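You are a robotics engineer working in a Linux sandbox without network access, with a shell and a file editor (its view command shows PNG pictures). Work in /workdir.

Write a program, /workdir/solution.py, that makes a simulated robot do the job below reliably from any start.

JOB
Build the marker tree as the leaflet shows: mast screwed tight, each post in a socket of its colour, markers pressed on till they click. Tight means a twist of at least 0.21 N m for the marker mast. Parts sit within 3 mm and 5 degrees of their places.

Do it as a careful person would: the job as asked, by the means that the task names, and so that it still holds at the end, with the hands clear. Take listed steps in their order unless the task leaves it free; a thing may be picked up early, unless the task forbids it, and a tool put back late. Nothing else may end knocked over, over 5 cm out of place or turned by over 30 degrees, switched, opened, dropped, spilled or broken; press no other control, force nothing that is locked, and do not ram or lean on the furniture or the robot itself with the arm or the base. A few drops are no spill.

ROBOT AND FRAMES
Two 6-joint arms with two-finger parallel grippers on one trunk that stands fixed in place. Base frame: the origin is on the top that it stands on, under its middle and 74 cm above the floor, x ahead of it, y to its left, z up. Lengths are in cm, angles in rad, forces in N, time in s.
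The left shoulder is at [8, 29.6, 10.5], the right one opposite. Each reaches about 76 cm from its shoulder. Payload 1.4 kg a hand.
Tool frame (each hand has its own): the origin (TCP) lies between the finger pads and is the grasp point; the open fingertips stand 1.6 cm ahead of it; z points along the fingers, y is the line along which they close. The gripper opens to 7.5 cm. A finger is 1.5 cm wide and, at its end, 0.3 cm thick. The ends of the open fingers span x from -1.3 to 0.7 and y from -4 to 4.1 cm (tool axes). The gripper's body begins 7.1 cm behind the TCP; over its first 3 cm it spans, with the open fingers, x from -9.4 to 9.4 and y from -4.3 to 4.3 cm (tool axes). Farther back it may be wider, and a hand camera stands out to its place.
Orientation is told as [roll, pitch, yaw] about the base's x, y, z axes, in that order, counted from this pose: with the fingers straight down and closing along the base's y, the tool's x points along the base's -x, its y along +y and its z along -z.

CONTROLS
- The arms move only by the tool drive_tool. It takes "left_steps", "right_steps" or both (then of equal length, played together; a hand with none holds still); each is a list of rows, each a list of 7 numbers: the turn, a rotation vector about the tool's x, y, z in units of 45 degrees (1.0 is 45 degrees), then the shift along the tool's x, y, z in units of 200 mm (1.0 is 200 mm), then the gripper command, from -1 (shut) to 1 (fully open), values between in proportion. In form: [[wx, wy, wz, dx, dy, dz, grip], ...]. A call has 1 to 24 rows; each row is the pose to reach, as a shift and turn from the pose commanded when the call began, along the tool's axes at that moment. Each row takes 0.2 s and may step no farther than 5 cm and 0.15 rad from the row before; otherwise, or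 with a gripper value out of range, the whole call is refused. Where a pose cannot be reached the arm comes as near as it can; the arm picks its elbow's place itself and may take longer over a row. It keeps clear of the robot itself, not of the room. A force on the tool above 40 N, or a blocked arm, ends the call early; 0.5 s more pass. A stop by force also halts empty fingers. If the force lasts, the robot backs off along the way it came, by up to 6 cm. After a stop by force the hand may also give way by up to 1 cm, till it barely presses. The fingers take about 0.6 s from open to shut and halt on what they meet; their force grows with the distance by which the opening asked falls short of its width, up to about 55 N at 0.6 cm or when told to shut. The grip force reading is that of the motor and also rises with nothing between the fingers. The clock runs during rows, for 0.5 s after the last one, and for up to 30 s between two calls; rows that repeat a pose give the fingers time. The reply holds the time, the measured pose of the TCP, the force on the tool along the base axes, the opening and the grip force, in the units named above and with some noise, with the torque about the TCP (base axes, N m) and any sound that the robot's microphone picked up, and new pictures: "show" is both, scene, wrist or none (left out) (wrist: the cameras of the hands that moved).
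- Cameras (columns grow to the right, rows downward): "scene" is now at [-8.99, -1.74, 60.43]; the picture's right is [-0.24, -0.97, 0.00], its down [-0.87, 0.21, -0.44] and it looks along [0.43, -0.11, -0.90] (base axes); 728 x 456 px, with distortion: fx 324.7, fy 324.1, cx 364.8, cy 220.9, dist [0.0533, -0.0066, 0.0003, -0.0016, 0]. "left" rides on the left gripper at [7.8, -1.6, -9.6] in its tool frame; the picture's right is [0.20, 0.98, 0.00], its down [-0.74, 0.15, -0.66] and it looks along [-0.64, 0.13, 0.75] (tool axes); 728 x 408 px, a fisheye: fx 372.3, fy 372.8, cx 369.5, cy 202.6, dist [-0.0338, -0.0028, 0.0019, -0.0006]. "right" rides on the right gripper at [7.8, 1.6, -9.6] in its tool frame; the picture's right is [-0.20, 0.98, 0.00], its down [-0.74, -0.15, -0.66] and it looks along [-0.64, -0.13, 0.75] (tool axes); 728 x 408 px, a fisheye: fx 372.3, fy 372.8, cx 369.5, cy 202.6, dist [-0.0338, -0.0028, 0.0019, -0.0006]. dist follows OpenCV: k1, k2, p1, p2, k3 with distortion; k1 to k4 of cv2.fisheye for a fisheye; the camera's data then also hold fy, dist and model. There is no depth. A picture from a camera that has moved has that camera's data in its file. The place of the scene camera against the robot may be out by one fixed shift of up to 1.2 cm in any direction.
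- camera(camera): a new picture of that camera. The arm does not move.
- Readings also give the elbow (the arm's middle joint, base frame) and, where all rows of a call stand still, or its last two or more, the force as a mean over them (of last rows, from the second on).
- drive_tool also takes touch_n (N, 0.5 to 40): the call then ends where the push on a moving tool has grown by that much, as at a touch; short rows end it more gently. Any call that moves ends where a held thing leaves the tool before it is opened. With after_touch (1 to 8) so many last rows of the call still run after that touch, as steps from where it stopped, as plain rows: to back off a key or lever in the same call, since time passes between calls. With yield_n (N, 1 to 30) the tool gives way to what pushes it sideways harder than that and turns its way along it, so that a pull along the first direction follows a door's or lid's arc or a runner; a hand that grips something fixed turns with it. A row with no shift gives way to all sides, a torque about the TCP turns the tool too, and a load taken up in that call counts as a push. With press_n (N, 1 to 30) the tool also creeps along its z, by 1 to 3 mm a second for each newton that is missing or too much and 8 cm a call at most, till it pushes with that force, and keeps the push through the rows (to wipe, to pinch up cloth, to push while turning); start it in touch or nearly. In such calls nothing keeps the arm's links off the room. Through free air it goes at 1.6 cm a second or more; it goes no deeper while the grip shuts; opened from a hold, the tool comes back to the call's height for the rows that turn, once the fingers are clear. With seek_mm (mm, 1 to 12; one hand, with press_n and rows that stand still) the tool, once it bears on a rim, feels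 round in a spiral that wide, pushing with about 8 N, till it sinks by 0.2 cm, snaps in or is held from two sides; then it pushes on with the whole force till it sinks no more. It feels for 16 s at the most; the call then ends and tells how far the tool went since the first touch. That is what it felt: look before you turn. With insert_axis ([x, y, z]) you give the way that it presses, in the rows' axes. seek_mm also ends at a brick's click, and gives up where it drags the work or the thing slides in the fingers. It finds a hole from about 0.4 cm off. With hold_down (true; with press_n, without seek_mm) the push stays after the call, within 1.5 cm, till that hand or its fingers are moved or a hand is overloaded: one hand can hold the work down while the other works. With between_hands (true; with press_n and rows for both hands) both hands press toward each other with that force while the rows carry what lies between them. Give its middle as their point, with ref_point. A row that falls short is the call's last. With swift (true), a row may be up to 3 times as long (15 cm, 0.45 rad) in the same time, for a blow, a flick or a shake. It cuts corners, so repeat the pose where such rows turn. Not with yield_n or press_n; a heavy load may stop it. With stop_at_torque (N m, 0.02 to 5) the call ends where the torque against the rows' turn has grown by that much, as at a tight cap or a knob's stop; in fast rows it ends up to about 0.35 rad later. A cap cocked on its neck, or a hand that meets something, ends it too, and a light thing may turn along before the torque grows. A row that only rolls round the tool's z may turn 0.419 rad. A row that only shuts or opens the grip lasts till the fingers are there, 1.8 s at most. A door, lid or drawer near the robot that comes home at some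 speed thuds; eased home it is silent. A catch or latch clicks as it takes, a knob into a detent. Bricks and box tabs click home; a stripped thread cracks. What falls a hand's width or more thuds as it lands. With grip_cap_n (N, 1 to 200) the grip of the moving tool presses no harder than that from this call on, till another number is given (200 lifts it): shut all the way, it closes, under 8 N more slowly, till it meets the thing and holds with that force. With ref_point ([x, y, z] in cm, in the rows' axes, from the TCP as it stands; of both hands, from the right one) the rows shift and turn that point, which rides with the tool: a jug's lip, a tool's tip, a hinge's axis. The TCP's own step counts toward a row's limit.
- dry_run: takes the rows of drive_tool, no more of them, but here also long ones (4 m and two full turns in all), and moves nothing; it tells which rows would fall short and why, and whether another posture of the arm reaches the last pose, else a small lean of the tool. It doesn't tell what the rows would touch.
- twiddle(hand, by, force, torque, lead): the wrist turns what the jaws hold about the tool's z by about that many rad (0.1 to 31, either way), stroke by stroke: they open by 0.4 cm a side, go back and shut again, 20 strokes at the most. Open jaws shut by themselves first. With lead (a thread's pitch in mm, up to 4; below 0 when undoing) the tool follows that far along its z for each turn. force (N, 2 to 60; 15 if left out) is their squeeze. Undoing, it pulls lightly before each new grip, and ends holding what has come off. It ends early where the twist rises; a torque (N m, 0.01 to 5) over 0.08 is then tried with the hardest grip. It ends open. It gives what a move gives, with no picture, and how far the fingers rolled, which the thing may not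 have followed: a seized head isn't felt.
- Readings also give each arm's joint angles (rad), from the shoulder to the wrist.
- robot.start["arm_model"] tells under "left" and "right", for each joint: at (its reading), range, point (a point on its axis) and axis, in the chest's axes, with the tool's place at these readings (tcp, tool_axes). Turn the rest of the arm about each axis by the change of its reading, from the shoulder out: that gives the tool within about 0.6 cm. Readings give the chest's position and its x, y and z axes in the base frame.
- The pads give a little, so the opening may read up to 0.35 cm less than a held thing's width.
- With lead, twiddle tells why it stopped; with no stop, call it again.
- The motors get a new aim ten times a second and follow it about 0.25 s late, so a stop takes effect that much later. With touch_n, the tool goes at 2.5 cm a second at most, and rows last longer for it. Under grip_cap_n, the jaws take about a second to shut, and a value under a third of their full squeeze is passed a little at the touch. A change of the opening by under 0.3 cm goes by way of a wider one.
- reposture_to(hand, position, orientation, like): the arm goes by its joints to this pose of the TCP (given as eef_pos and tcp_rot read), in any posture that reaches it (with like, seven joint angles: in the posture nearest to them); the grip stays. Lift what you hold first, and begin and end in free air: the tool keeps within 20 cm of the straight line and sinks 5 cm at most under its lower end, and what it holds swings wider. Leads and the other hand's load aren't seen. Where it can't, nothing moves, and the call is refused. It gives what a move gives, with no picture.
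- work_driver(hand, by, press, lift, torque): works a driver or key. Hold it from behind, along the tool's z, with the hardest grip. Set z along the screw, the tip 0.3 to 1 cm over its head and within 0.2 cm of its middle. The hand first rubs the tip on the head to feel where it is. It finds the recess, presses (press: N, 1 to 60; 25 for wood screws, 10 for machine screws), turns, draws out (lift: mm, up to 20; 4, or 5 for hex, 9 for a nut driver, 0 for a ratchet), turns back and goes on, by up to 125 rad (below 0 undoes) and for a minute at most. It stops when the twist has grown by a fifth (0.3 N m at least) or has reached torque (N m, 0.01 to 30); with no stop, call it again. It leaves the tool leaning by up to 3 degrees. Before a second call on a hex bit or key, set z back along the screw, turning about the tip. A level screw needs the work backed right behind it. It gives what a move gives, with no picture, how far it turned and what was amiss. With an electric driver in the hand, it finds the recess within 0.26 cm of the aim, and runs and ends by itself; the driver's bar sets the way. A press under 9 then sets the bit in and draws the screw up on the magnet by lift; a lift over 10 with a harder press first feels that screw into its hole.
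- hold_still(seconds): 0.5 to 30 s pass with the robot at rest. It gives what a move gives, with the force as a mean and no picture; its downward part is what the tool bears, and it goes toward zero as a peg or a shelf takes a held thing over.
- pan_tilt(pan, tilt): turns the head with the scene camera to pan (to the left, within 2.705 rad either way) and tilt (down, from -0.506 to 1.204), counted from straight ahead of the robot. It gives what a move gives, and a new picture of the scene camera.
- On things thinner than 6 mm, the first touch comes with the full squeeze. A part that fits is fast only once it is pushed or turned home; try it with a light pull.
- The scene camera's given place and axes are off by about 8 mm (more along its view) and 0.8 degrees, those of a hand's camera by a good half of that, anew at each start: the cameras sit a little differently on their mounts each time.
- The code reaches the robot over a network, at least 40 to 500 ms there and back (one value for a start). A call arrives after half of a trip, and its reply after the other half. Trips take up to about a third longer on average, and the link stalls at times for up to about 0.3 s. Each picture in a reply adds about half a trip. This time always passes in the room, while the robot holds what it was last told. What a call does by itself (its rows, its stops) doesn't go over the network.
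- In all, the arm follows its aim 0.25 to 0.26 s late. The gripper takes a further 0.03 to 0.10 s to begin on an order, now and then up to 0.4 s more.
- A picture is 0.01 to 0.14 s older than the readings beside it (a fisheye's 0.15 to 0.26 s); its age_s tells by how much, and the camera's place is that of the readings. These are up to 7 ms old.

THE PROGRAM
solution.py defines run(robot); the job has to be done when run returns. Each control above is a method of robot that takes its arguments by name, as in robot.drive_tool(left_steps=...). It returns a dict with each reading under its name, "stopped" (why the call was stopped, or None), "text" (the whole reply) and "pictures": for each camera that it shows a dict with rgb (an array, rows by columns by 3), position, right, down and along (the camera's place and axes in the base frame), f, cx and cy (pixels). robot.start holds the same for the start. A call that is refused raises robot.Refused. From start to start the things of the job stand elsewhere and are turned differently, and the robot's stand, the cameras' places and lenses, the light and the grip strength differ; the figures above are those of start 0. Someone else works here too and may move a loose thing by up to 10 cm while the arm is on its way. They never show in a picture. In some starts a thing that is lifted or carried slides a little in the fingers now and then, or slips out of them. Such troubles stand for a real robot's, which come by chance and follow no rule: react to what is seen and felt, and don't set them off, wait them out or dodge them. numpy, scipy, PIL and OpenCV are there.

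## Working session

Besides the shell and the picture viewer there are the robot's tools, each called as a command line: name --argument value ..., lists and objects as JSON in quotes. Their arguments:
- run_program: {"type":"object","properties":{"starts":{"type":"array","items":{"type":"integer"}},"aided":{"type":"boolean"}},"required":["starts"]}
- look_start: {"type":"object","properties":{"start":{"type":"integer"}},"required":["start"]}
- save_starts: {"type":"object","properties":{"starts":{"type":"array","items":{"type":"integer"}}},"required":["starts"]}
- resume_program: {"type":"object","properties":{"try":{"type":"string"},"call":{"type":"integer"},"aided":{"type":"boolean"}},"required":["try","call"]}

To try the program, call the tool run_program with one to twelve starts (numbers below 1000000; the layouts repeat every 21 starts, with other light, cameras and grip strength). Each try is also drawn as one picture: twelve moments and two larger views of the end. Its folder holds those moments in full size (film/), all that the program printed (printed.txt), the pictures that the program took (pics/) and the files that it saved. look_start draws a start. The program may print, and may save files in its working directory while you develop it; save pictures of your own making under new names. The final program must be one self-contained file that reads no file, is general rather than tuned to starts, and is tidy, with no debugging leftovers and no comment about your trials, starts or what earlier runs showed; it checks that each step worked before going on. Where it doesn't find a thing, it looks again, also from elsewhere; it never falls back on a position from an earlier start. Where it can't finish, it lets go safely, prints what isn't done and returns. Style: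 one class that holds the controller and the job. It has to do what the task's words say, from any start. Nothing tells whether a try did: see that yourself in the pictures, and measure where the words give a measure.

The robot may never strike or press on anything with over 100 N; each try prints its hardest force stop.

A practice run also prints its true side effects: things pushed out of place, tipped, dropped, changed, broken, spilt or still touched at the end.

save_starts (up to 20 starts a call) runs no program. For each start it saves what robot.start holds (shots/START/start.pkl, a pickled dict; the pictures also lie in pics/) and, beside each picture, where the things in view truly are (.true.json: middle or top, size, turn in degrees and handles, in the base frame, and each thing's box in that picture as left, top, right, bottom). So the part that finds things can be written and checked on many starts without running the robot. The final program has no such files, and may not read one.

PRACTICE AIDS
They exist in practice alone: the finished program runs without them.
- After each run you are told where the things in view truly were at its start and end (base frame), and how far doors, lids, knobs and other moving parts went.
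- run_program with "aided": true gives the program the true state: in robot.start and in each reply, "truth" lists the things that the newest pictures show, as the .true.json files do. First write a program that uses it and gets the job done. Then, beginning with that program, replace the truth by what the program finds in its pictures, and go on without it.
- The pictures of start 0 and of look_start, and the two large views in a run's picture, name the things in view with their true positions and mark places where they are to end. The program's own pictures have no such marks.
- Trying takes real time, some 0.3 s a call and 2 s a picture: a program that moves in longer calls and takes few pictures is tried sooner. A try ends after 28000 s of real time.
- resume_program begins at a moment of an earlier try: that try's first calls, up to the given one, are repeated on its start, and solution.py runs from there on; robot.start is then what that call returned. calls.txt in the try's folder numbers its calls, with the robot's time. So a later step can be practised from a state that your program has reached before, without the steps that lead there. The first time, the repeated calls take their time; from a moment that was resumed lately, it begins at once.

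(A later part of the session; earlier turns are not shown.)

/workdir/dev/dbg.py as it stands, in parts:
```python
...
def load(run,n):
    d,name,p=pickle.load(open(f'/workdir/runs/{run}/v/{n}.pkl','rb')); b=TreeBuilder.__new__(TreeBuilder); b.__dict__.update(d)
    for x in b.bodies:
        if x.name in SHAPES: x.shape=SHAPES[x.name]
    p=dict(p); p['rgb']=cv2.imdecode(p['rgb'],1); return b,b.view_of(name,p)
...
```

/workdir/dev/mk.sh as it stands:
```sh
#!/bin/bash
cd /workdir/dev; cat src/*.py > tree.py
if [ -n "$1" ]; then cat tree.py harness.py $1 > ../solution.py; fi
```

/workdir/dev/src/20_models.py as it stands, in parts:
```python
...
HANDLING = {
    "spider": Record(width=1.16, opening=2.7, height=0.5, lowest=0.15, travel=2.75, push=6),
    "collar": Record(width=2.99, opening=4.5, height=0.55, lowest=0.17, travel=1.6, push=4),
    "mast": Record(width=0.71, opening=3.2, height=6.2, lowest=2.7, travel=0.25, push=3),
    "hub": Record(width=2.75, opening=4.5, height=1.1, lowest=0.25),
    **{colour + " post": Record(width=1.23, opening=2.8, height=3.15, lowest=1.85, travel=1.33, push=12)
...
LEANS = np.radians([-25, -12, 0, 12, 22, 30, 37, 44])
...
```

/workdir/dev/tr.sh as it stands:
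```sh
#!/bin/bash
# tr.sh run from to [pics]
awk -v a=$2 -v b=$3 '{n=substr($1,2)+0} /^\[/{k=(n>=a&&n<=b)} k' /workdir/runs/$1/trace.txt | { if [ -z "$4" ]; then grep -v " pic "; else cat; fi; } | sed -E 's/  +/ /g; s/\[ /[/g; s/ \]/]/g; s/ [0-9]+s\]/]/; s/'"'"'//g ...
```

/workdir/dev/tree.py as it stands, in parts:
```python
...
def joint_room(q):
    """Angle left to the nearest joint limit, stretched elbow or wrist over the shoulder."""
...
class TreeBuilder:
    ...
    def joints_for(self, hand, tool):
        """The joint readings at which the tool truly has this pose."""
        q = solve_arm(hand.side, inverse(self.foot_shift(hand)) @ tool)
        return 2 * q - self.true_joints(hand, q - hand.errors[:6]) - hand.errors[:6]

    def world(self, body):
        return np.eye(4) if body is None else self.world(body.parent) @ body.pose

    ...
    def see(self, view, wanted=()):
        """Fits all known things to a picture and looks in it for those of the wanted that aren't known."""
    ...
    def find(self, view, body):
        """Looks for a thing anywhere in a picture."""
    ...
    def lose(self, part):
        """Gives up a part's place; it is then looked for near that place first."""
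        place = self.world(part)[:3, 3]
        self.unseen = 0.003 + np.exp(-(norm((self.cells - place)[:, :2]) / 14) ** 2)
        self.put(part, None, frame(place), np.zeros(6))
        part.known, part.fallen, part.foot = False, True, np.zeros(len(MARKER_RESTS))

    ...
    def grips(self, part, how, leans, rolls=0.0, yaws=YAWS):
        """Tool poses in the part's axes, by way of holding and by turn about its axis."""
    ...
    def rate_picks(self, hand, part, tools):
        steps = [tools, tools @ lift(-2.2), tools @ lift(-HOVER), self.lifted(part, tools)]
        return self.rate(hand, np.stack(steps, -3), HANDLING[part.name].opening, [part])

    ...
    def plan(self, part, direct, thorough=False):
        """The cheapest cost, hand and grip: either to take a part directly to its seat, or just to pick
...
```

```bash
cd /workdir/dev; cat ../runs/025_start2/printed.txt | cut -c1-150 | head -60; grep -n "mount\|CHECKPOINT" ../runs/025_start2/trace.txt | cut -c1-100 | head -60
```

```text
survey 112s rp22:1.6 yp24:1.7 bp23:1.7 sm30:1.9 leaf:3.1
[42] grasp: the small marker isn't where it was
[315] insert: the yellow post doesn't go onto its seat
[345] insert: the yellow post doesn't go onto its seat
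[545] grasp: the small marker isn't between the fingers
[548] grasp: the small marker isn't where it was
[562] grasp: the small marker isn't between the fingers
[569] grasp: the small marker isn't between the fingers
[572] grasp: the small marker isn't where it was
[639] search: not found: small marker
[642] grasp: the small marker isn't where it was
[652] grasp: the small marker isn't between the fingers
[655] grasp: the small marker isn't where it was
[720] search: not found: small marker
[757] insert: the small marker doesn't go onto its seat
[788] insert: the small marker doesn't go onto its seat
[813] insert: the small marker doesn't go onto its seat
Stopped: the small marker doesn't go onto its seat. Not done: small marker, small marker, small marker, small marker, large marker
end 2337s calls 825 pics 224 hitches 16
46:[38 112s] CHECKPOINT survey call 38
86:[45 135s] mount spid
123:[71 198s] CHECKPOINT spid call 71
124:[71 198s] mount coll
161:[98 264s] CHECKPOINT coll call 98
162:[98 264s] mount mast
245:[191 559s]     TEXT drive_tool stopped in row 6 (right hand): the torque grew by the amount aske
251:[197 566s] CHECKPOINT mast call 197
276:[218 609s] CHECKPOINT tight call 218
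277:[218 609s] mount rp19
311:[241 659s] CHECKPOINT rp19 call 241
312:[241 659s] mount rp22
358:[272 741s] CHECKPOINT rp22 call 272
359:[272 741s] mount yp21
423:[316 866s] mount yp21
470:[346 949s] mount yp21
494:[362 990s] CHECKPOINT yp21 call 362
495:[362 990s] mount yp24
550:[401 1104s] CHECKPOINT yp24 call 401
551:[401 1104s] mount bp20
596:[432 1185s] CHECKPOINT bp20 call 432
597:[432 1185s] mount bp23
644:[466 1290s] CHECKPOINT bp23 call 466
645:[466 1290s] mount sm25
692:[502 1399s] CHECKPOINT sm25 call 502
693:[502 1399s] mount sm27
727:[524 1453s] CHECKPOINT sm27 call 524
728:[524 1453s] mount sm28
761:[546 1508s] mount sm28
771:[549 1514s] mount sm28
793:[563 1556s] mount sm28
806:[570 1577s] mount sm28
816:[573 1584s] mount sm28
875:[639 1793s] mount sm28
888:[643 1803s] mount sm28
907:[653 1829s] mount sm28
916:[656 1838s] mount sm28
974:[720 2043s] mount sm28
1031:[758 2145s] mount sm28
1074:[789 2235s] mount sm28
```

```bash
cd /workdir/dev; ./tr.sh 025_start2 466 524 | cut -c1-170; echo ....; ./tr.sh 025_start2 720 790 | cut -c1-170 | head -60
```

```text
[466] CHECKPOINT bp23 call 466
[466] mount sm25
[466] plan sm25 relay 1.9 right z [0. -0. -1.] x [0.71 -0.71 0.] cpu 0.2
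[466] plan sm25 direct 2.9 right z [0.1 -0.18 -0.98] x [0.49 -0.85 0.21] cpu 0.2
[466] pick sm25 .
[466] grasp righ sm25 . [0.02 -0.03 1.88]
[467] travel righ [0.88 -0.3 2.39 1.21 1.77 -1.17]
[471] slide miss [-0.1 0.13 0.04] F [-0.8 1.4 0.] w 3.36 
[472] slide {shake: 0.008} miss [0.09 0.05 -0.09] F [0.8 0.8 -0.7] w 3.36 
[474] slide {shake: 0.008} miss [0.06 0.01 -0.02] F [0.9 0.2 -1.] w 3.36 
[476] slide miss [0.08 -0.12 -0.21] F [0.2 -0.2 -1.4] w 1.71 
[477] held [-0.5 -0.01 1.8] [0.21 0. -0.98] 
[477] carry righ
[477] travel righ [-0.16 0.12 1.77 1.28 1.37 1.78]
[480] -> True cpu 0.5
[480] insert righ
[481] held [-0.51 -0.02 1.81] [0.21 0. -0.98] off [-0.17 0.15 2.62] tilt 0.4 sd [0.02 0.03 0.04]
[481] line_up righ 1.07
[482] slide {shake: 0.008} miss [-0.04 0.07 -0.04] F [-0.2 0.5 -0.6] w 1.71 off [-0.08 0.02 1.03] tilt 0.2 sd [0.04 0.04 0.04]
[483] slide {shake: 0.008} miss [0.06 0.05 -0.09] F [-0.4 1.1 -1.] w 1.71 off [-0. 0.08 0.98] tilt 0.2 sd [0.04 0.04 0.05]
[484] slide {shake: 0.008} miss [0.05 -0.02 -0.02] F [-0.9 -0.2 -1.2] w 1.71 off [0.05 0.02 1.05] tilt 0.1 sd [0.04 0.04 0.05]
[485] held [-0.51 -0.02 1.81] [0.21 0. -0.98] off [0.09 -0.02 1.06] tilt 0.2 sd [0.02 0.03 0.04]
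[486] slide {shake: 0.008} miss [-0.02 -0.05 -0.03] F [-0.3 0.1 -0.1] w 1.71 off [0.03 -0.05 1.04] tilt 0.2 sd [0.03 0.04 0.05]
[487] slide {shake: 0.008} miss [0.09 0.05 -0.07] F [-0.7 -0.7 -0.1] w 1.71 off [0.03 0.1 1.] tilt 0.1 sd [0.04 0.04 0.05]
[488] slide {shake: 0.008} miss [0.09 0.07 0.] F [1.1 -0.1 -0.2] w 1.71 off [0.02 0.11 1.07] tilt 0.1 sd [0.04 0.04 0.05]
[489] slide {shake: 0.008} miss [-0.05 0.11 -0.01] F [-1.4 0.6 -0.2] w 1.71 off [-0.11 0.05 1.06] tilt 0.2 sd [0.04 0.04 0.05]
[490] held [-0.51 -0.02 1.82] [0.21 0. -0.98] off [-0.11 0.04 1.08] tilt 0.2 sd [0.02 0.03 0.04]
[491] slide {shake: 0.008} miss [0.03 0.06 0.08] F [-1.3 0.6 0.3] w 1.71 off [-0.02 0.07 1.15] tilt 0.1 sd [0.03 0.04 0.05]
[492] slide {shake: 0.008} miss [-0.04 -0.11 -0.02] F [-3.1 1.1 -1.5] w 1.71 off [0.05 -0.11 1.05] tilt 0.1 sd [0.04 0.04 0.05]
[493] slide {shake: 0.008} miss [-0.01 -0.16 -0.04] F [-0.3 -0.8 0.1] w 1.71 off [0.1 -0.12 1.03] tilt 0.1 sd [0.04 0.04 0.05]
[494] slide {shake: 0.008} miss [0.02 -0.04 0.01] F [-0.9 0.4 0.4] w 1.71 off [0.05 -0.02 1.08] tilt 0.2 sd [0.04 0.04 0.05]
[495] held [-0.52 -0.02 1.82] [0.21 0. -0.98] off [0.04 -0.01 1.08] tilt 0.2 sd [0.02 0.03 0.05]
[496] slide {shake: 0.006} miss [0.05 0.03 -0.02] F [-0.1 0.5 0.2] w 1.71 off [0.03 0.05 0.4] tilt 0.2 sd [0.03 0.04 0.05]
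[497] TEXT drive_tool None [heard: snap]
[497] slide {push: 4.0} miss [-0.01 -0.04 -0.03] F [-0.7 -0.2 3.8] w 1.71 off [0.03 -0.05 -0.03] tilt 0.4 sd [0.04 0.04 0.05]
[498] slide {push: 8} miss [-0.02 -0.1 -0.06] F [1.8 0.6 8.4] w 1.71 off [0.06 -0.1 -0.06] tilt 0.6 sd [0.04 0.04 0.05]
[499] slide miss [0.03 0.07 0.03] F [2. -0.9 1.2] w 1.71 off [0.03 -0.03 -0.03] tilt 0.4 sd [0.04 0.05 0.05]
[499] let_go righ
[501] slide miss [0.02 0.11 -0.18] F [-5.3 2.2 -3.4] w 3.4 
[501] confirm sm25
[502] CHECKPOINT sm25 call 502
[502] mount sm27
[502] plan sm27 relay 1.0 right z [0.17 0.11 -0.98] x [-0.82 -0.53 -0.21] cpu 0.2
[502] plan sm27 direct 1.3 right z [0.17 0.11 -0.98] x [-0.82 -0.53 -0.21] cpu 0.3
[502] pick sm27 .
[502] grasp righ sm27 . [0.1 0.37 1.9]
[502] travel righ [0.41 0.36 1.64 1.01 1.54 -0.11]
[506] slide miss [0.11 -0.04 0.37] F [0.4 -0.3 0.6] w 3.4 
[507] slide {shake: 0.008} miss [0.03 -0.01 -0.05] F [-2.2 0.2 -0.4] w 3.4 
[509] slide {shake: 0.008} miss [0.05 0.07 -0.09] F [-0.1 -0.2 0.] w 3.4 
[510] slide {shake: 0.008} miss [-0.06 0.05 -0.03] F [-0.6 0.3 -0.5] w 3.4 
[512] slide miss [-0.07 0.05 -0.43] F [0.2 -0.6 -0.8] w 1.7 
[513] held [-0.02 -0.02 1.92] [-0.21 0. -0.98] 
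[513] carry righ
[513] travel righ [0.52 -0.11 1.94 1.17 1.57 0.]
[514] -> True cpu 0.3
[514] insert righ
[515] held [-0.03 -0.02 1.93] [-0.21 0. -0.98] off [-0.01 0.37 2.51] tilt 0.7 sd [0.02 0.04 0.03]
[515] line_up righ 1.07
[516] slide {shake: 0.008} miss [0.04 -0.02 -0.03] F [0. -0.6 -0.8] w 1.7 off [0.04 0.02 1.04] tilt 0.1 sd [0.03 0.04 0.03]
[517] held [-0.03 -0.01 1.93] [-0.21 0. -0.98] off [0.06 0.03 1.05] tilt 0.0 sd [0.02 0.04 0.03]
[518] slide {shake: 0.006} miss [0.08 -0.02 -0.04] F [-0.2 -0.3 0.5] w 1.7 off [0.08 0.04 0.38] tilt 0.1 sd [0.03 0.04 0.03]
[519] TEXT drive_tool None [heard: snap]
[519] slide {push: 4.0} miss [0.04 -0.02 0.01] F [1.4 0.1 5.6] w 1.7 off [0.04 0.01 0.01] tilt 0.2 sd [0.04 0.04 0.04]
[520] slide {push: 8} miss [0.01 0. -0.01] F [1. 0.4 8.2] w 1.7 off [0. 0.01 -0.01] tilt 0.0 sd [0.04 0.05 0.04]
[521] slide miss [-0.01 0.01 0.03] F [1.3 0.8 2.3] w 1.7 off [-0.01 0.01 0.02] tilt 0.0 sd [0.04 0.05 0.04]
[521] let_go righ
[523] slide miss [0.04 0.03 -0.28] F [0. 0.4 -0.5] w 3.41 
[523] confirm sm27
[524] CHECKPOINT sm27 call 524
[524] mount sm28
[524] plan sm28 relay 3.5 right z [-0.14 0.32 -0.94] x [-0.81 0.5 0.29] cpu 0.4
[524] pick sm28 .
[524] grasp righ sm28 . [-0.7 -0.19 1.83]
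[524] travel righ [-0.44 0.42 1.68 1.38 1.34 0.15]
....
[720] RAISE not found: small marker
[720] recover
[720] mount sm28
[720] search (sm28)
[721] found sm28 [25.41 -45.49 -0.] 1.00 tilt 0
[721] plan sm28 relay 2.1 right z [-0.08 -0.19 -0.98] x [-0.39 -0.9 0.21] cpu 0.1
[721] plan sm28 direct 3.3 right z [-0.08 -0.19 -0.98] x [-0.39 -0.9 0.21] cpu 0.1
[721] pick sm28 .
[721] grasp righ sm28 . [-0.01 0.03 1.88]
[721] travel righ [-0.35 -0.02 2.15 1.1 1.79 -1.47]
[725] slide miss [0.16 0.19 0.11] F [-1.2 1.3 0.8] w 3.39 
[726] slide {shake: 0.008} miss [0.06 0.05 -0.06] F [1.1 -0.5 -0.2] w 3.39 
[728] slide {shake: 0.008} miss [0.09 0.06 -0.06] F [0.4 0.3 -0.3] w 3.39 
[729] slide {shake: 0.008} miss [0.04 0.06 0.05] F [-1.8 -0.7 -0.4] w 3.39 
[731] slide miss [-0.09 -0.11 -0.22] F [-0.7 -1.1 -0.8] w 1.96 
[732] held [-0.56 0.1 1.88] [0.21 -0. -0.98] 
[732] carry righ
[732] travel righ [0.72 0.11 1.7 1.35 1.78 -1.81]
[733] -> True cpu 0.3
[733] insert righ
[734] held [-0.58 0.1 1.91] [0.21 -0. -0.98] off [0.14 0.08 2.7] tilt 0.9 sd [0.04 0.12 0.1]
[734] line_up righ 1.07
[735] slide {shake: 0.008} miss [-0.01 0.05 0.02] F [0. 0.2 0.1] w 1.96 off [-0.04 0.03 1.09] tilt 0.0 sd [0.04 0.12 0.1]
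[736] held [-0.58 0.1 1.92] [0.21 -0. -0.98] off [-0.05 0.03 1.08] tilt 0.0 sd [0.04 0.12 0.09]
[737] slide {shake: 0.006} miss [0.05 0.1 0.07] F [-3. -4.2 -1.] w 1.96 off [-0.04 0.11 0.49] tilt 0.0 sd [0.04 0.12 0.09]
[738] slide {push: 4.0} miss [0.09 0.18 0.42] F [-0.6 -1. 4.9] w 1.96 off [-0.06 0.21 0.42] tilt 0.8 sd [0.05 0.12 0.09]
[739] slide {push: 8} miss [0.15 0.22 0.37] F [0. 0. 9.5] w 1.96 off [-0.04 0.29 0.37] tilt 1.0 sd [0.05 0.12 0.09]
[740] slide miss [0.11 -0.06 -0.15] F [-1.7 0.5 -0.8] w 1.96 off [0.12 0.03 1.37] tilt 0.1 sd [0.05 0.12 0.09]
[740] line_up righ 1.07
[741] slide {shake: 0.008} miss [0.09 -0.06 -0.02] F [-1. -0.1 -0.5] w 1.96 off [0.11 0.02 1.05] tilt 0.1 sd [0.05 0.12 0.09]
[742] slide {shake: 0.008} miss [0. 0.04 -0.02] F [-0.5 -0.3 -0.4] w 1.96 off [-0.03 0.04 1.05] tilt 0.2 sd [0.05 0.12 0.09]
[743] held [-0.59 0.1 1.92] [0.21 -0. -0.98] off [-0.11 0.01 1.03] tilt 0.2 sd [0.04 0.12 0.09]
[744] slide {shake: 0.008} miss [-0.08 0.03 0.] F [0.1 0.5 -0.1] w 1.96 off [-0.09 -0.04 1.07] tilt 0.2 sd [0.04 0.12 0.09]
[745] slide {shake: 0.008} miss [0.03 0.08 -0.03] F [-0.7 -0.9 -0.2] w 1.96 off [-0.04 0.08 1.04] tilt 0.2 sd [0.04 0.12 0.09]
[746] slide {shake: 0.008} miss [0.01 0.04 -0.05] F [-1.3 -0.7 -0.3] w 1.96 off [-0.02 0.04 1.02] tilt 0.1 sd [0.05 0.12 0.09]
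[747] held [-0.59 0.1 1.93] [0.21 -0. -0.98] off [0.03 -0.01 1.02] tilt 0.1 sd [0.04 0.12 0.09]
[748] slide {shake: 0.006} miss [0.01 -0.01 0.07] F [-0.7 -1. -0.7] w 1.96 off [0.02 0.07 0.49] tilt 0.1 sd [0.04 0.12 0.09]
[749] slide {push: 4.0} miss [0.16 0.16 0.38] F [1. 0.7 6.1] w 1.96 off [0.01 0.26 0.38] tilt 0.9 sd [0.05 0.12 0.09]
[750] slide {push: 8} miss [0.17 0.21 0.28] F [0.1 0.1 7.5] w 1.96 off [-0.02 0.29 0.28] tilt 0.6 sd [0.05 0.12 0.09]
[751] slide miss [0.12 0.04 -0.12] F [0.9 -0.2 -0.4] w 1.96 off [0.06 0.1 1.4] tilt 0.3 sd [0.05 0.12 0.09]
[751] line_up righ 1.07
[752] slide {shake: 0.008} miss [0.01 -0.05 0.03] F [-0.5 -0.8 1.1] w 1.94 off [0.04 -0.03 1.1] tilt 0.1 sd [0.05 0.12 0.09]
[753] held [-0.6 0.1 1.94] [0.21 -0. -0.98] off [0.02 -0.05 1.1] tilt 0.1 sd [0.04 0.12 0.08]
[754] slide {shake: 0.006} miss [0.06 -0.02 0.07] F [0.1 0.4 -1.] w 1.94 off [-0.02 -0. 0.49] tilt 0.2 sd [0.04 0.12 0.08]
[755] slide {push: 4.0} miss [0. 0.09 0.37] F [3.6 4.8 8.4] w 1.94 off [-0.05 0.08 0.37] tilt 0.2 sd [0.04 0.12 0.08]
[756] slide {push: 8} miss [0.11 0.26 0.28] F [0.1 0.6 7.4] w 1.94 off [-0.1 0.28 0.28] tilt 0.5 sd [0.05 0.12 0.09]
[757] slide miss [0.01 0.05 -0.18] F [-0.4 0.6 -1.5] w 1.94 off [-0.03 0.04 1.34] tilt 0.1 sd [0.05 0.12 0.09]
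[757] RAISE the small marker doesnt go onto its seat
[757] recover
[758] slide miss [0.09 -0.01 -0.] F [-0.7 -0.5 -0.4] w 1.94 off [0.04 0.1 3.84] tilt 0.0 sd [0.05 0.12 0.09]
[758] mount sm28
[758] carry righ
[758] travel righ [0.27 0.11 1.71 1.35 1.37 1.86]
[761] -> True cpu 0.3
[761] insert righ
[762] held [-0.62 0.1 1.94] [0.21 -0. -0.98] off [-0.11 -0.15 2.56] tilt 0.1 sd [0.04 0.11 0.08]
[762] line_up righ 1.07
[763] slide {shake: 0.008} miss [0.03 0.02 -0.02] F [-0.9 0.2 -0.2] w 1.94 off [-0. 0.03 1.05] tilt 0.2 sd [0.05 0.12 0.08]
[764] held [-0.61 0.1 1.93] [0.21 -0. -0.98] off [0.07 0.02 1.05] tilt 0.1 sd [0.04 0.11 0.07]
[765] slide {shake: 0.006} miss [0.04 -0.02 0.21] F [1.3 -0.1 0.9] w 1.94 off [0.04 0.01 0.63] tilt 0.1 sd [0.04 0.12 0.08]
```

```bash
cd /workdir/dev; ./tr.sh 025_start3 474 520 | cut -c1-170 | head -50; ./tr.sh 025_start4 412 450 | cut -c1-170 | head -40; ls ../runs/025_start3/v | wc -l;  ls ../runs/025_start4/v | wc -l
```

```text
[474] slide {shake: 0.008} miss [-0.18 -0.03 -0.14] F [-0.1 0.6 -0.5] w 1.15 
[475] slide {push: 3.5} miss [-0.29 -0.03 0.26] F [0.1 -0.2 6.8] w 1.15 
[475] let_go left
[476] TEXT drive_tool None [heard: thud]
[477] slide miss [-0.14 0.03 -0.21] F [-2.9 -1.8 -1.8] w 2.77 
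[478] plan bp23 relay 1.1 left z [0.43 0.25 -0.87] x [-0.75 -0.43 -0.5] cpu 0.1
[478] plan bp23 direct 1.9 left z [-0.18 0.1 -0.98] x [-0.85 0.49 0.21] cpu 0.1
[478] pick bp23 .
[478] grasp left bp23 . [-0.07 0.12 3.48]
[478] travel left [-0.18 0.23 1.81 1.26 1.69 -0.64]
[481] found bp23 [31.11 41.4 0.65] 0.87 tilt 90
[481] RAISE the blue post isnt where it was
[481] recover
[482] slide miss [-0.2 0.15 -0.33] F [0. 0.1 -1.1] w 2.77 
[482] mount bp23
[482] plan bp23 relay inf cpu 0.0
[482] plan bp23 direct inf cpu 0.0
[482] plan bp23 relay thorough inf cpu 0.0
[482] plan bp23 direct thorough inf cpu 0.0
[482] RAISE no way to grasp the blue post
[482] recover
[483] slide miss [-0.08 0.13 -0.1] F [-1.7 0.4 -0.2] w 2.77 
[483] mount bp23
[483] plan bp23 relay inf cpu 0.0
[483] plan bp23 direct inf cpu 0.0
[483] plan bp23 relay thorough inf cpu 0.0
[483] plan bp23 direct thorough inf cpu 0.0
[483] RAISE no way to grasp the blue post
[483] recover
[484] slide miss [0.03 0.11 -0.09] F [-1.6 -1.3 -0.9] w 2.77 
[484] mount bp23
[484] plan bp23 relay inf cpu 0.0
[484] plan bp23 direct inf cpu 0.0
[484] plan bp23 relay thorough inf cpu 0.0
[484] plan bp23 direct thorough inf cpu 0.0
[484] RAISE no way to grasp the blue post
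[484] recover
[484] RAISE the left arm cant reach there
[484] mount bp23
[484] plan bp23 relay inf cpu 0.0
[484] plan bp23 direct inf cpu 0.0
[484] plan bp23 relay thorough inf cpu 0.0
[484] plan bp23 direct thorough inf cpu 0.0
[484] RAISE no way to grasp the blue post
[484] recover
[484] RAISE the left arm cant reach there
[484] mount bp23
[484] plan bp23 relay inf cpu 0.0
[484] plan bp23 direct inf cpu 0.0
[484] plan bp23 relay thorough inf cpu 0.0
[412] slide miss [-0.08 -0.05 -0.33] F [0. 0.3 -1.7] w 1.16 off [0.05 -0.02 4.46] tilt 0.4 sd [0.05 0.06 0.05]
[412] mount bp20
[412] put_down righ
[412] plan bp20 direct 2.2 right z [-0.05 0.2 -0.98] x [-0.25 0.94 0.21] cpu 0.2
[412] travel righ [0.09 -0.03 2.16 0.61 1.51 -0.11]
[414] slide {shake: 0.008} miss [-0.1 0.02 -0.06] F [-0.4 -1. 0.4] w 1.16 
[415] slide {push: 3.5} miss [-0.31 -0.06 0.25] F [0.6 0.2 6.] w 1.16 
[415] let_go righ
[416] TEXT drive_tool None [heard: thud]
[417] slide miss [-0.13 0.14 -0.19] F [0.6 0.1 -0.3] w 2.74 
[418] plan bp20 relay 1.1 right z [0.48 0.13 -0.87] x [-0.84 -0.23 -0.5] cpu 0.1
[418] plan bp20 direct 2.2 right z [-0.05 0.2 -0.98] x [-0.25 0.94 0.21] cpu 0.2
[418] pick bp20 .
[418] grasp righ bp20 . [-0.13 0.03 3.48]
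[418] travel righ [-0.15 0.27 1.75 1.23 1.4 1.2]
[421] found bp20 [37.28 -26.06 0.61] 0.88 tilt 90
[421] RAISE the blue post isnt where it was
[421] recover
[422] slide miss [-0.03 0.17 -0.24] F [-0.7 1. -0.4] w 2.74 
[422] mount bp20
[422] plan bp20 relay inf cpu 0.0
[422] plan bp20 direct inf cpu 0.0
[422] plan bp20 relay thorough inf cpu 0.0
[422] plan bp20 direct thorough inf cpu 0.0
[422] RAISE no way to grasp the blue post
[422] recover
[423] slide miss [-0.01 0.09 0.11] F [1.5 -0.4 0.1] w 2.74 
[423] mount bp20
[423] plan bp20 relay inf cpu 0.0
[423] plan bp20 direct inf cpu 0.0
[423] plan bp20 relay thorough inf cpu 0.0
[423] plan bp20 direct thorough inf cpu 0.0
[423] RAISE no way to grasp the blue post
[423] recover
[424] slide miss [-0.01 0.02 0.08] F [-1.7 1.2 -0.7] w 2.74 
[424] mount bp20
[424] plan bp20 relay inf cpu 0.0
[424] plan bp20 direct inf cpu 0.0
[424] plan bp20 relay thorough inf cpu 0.0
[424] plan bp20 direct thorough inf cpu 0.0
115
102
```

```bash
cd /workdir/dev; ./mk.sh; cat > t15.py <<'E'
from dbg import *
for run,n,k in (('025_start3',115,23),('025_start4',102,20)):
    b,v=load(run,n); p=b.bodies[k]; b.see(v); b.lose(p); print(b.find(v,p), b.world(p))
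    for d in (False,True):
        for th in (False,True):
            t=time.time(); r=b.plan(p,d,th); print(d,th,r.cost,time.time()-t)
E
OMP_NUM_THREADS=1 python t15.py
```

```text
True [[-0.013 -0.69   0.723 31.195]
 [-0.013  0.723  0.69  41.489]
 [-1.     0.    -0.018  0.689]
 [ 0.     0.     0.     1.   ]]
False False inf 0.002602815628051758
False True inf 0.027538061141967773
True False inf 0.0026874542236328125
True True inf 0.026964187622070312
True [[ -0.009   0.017   1.     37.393]
 [  0.      1.     -0.017 -26.052]
 [ -1.     -0.     -0.009   0.627]
 [  0.      0.      0.      1.   ]]
False False inf 0.0024046897888183594
False True inf 0.027857542037963867
True False inf 0.0025129318237304688
True True inf 0.02763652801513672
```

```bash
cd /workdir/dev; cat >> t15.py <<'E'
    g=b.grips(p,HANDLING[p.name],LEANS); T=b.world(p)@g; print(g.shape, g[5,0], T[5,:,2,2])
    for h in b.hands:
        q=b.joints_for(h,T); print(h.name,(joint_room(q)>0.03).sum(), np.isfinite(b.rate_picks(h,p,T)).sum(), h.errors)
E
OMP_NUM_THREADS=1 python t15.py | tail -22
```

```text
True False inf 0.0023000240325927734
True True inf 0.02192997932434082
(8, 24, 4, 4) [[-0.866  0.     0.5   -0.745]
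 [ 0.     1.     0.     0.   ]
 [-0.5    0.    -0.866  3.84 ]
 [ 0.     0.     0.     1.   ]] [-0.484 -0.467 -0.417 -0.338 -0.234 -0.114  0.016  0.145  0.266  0.369  0.449  0.499  0.516  0.499  0.449  0.369  0.266  0.145  0.016 -0.114 -0.234 -0.338 -0.417 -0.467]
left 0 0 [-0.006  0.011 -0.003  0.005  0.027 -0.067  0.006  0.006  0.013  0.007 -0.     0.    -0.001 -0.002  0.     0.001]
right 0 0 [ 0.004 -0.002 -0.002 -0.065 -0.033 -0.055  0.009 -0.     0.016  0.009 -0.     0.    -0.    -0.     0.    -0.   ]
True [[ -0.009   0.017   1.     37.393]
 [  0.      1.     -0.017 -26.052]
 [ -1.     -0.     -0.009   0.627]
 [  0.      0.      0.      1.   ]]
False False inf 0.0020389556884765625
False True inf 0.02363300323486328
True False inf 0.0022830963134765625
True True inf 0.02322864532470703
(8, 24, 4, 4) [[-0.866  0.     0.5   -0.783]
 [ 0.     1.     0.     0.   ]
 [-0.5    0.    -0.866  3.907]
 [ 0.     0.     0.     1.   ]] [-0.492 -0.475 -0.425 -0.346 -0.242 -0.121  0.008  0.137  0.258  0.362  0.441  0.491  0.508  0.491  0.441  0.362  0.258  0.137  0.008 -0.121 -0.242 -0.346 -0.425 -0.475]
left 0 0 [ 0.006  0.006  0.006  0.031  0.033 -0.001  0.004  0.     0.011  0.008 -0.    -0.    -0.    -0.     0.    -0.   ]
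right 0 0 [ 0.002  0.013  0.003 -0.027 -0.023 -0.044  0.003  0.004  0.008  0.009  0.    -0.    -0.    -0.    -0.001  0.001]
```

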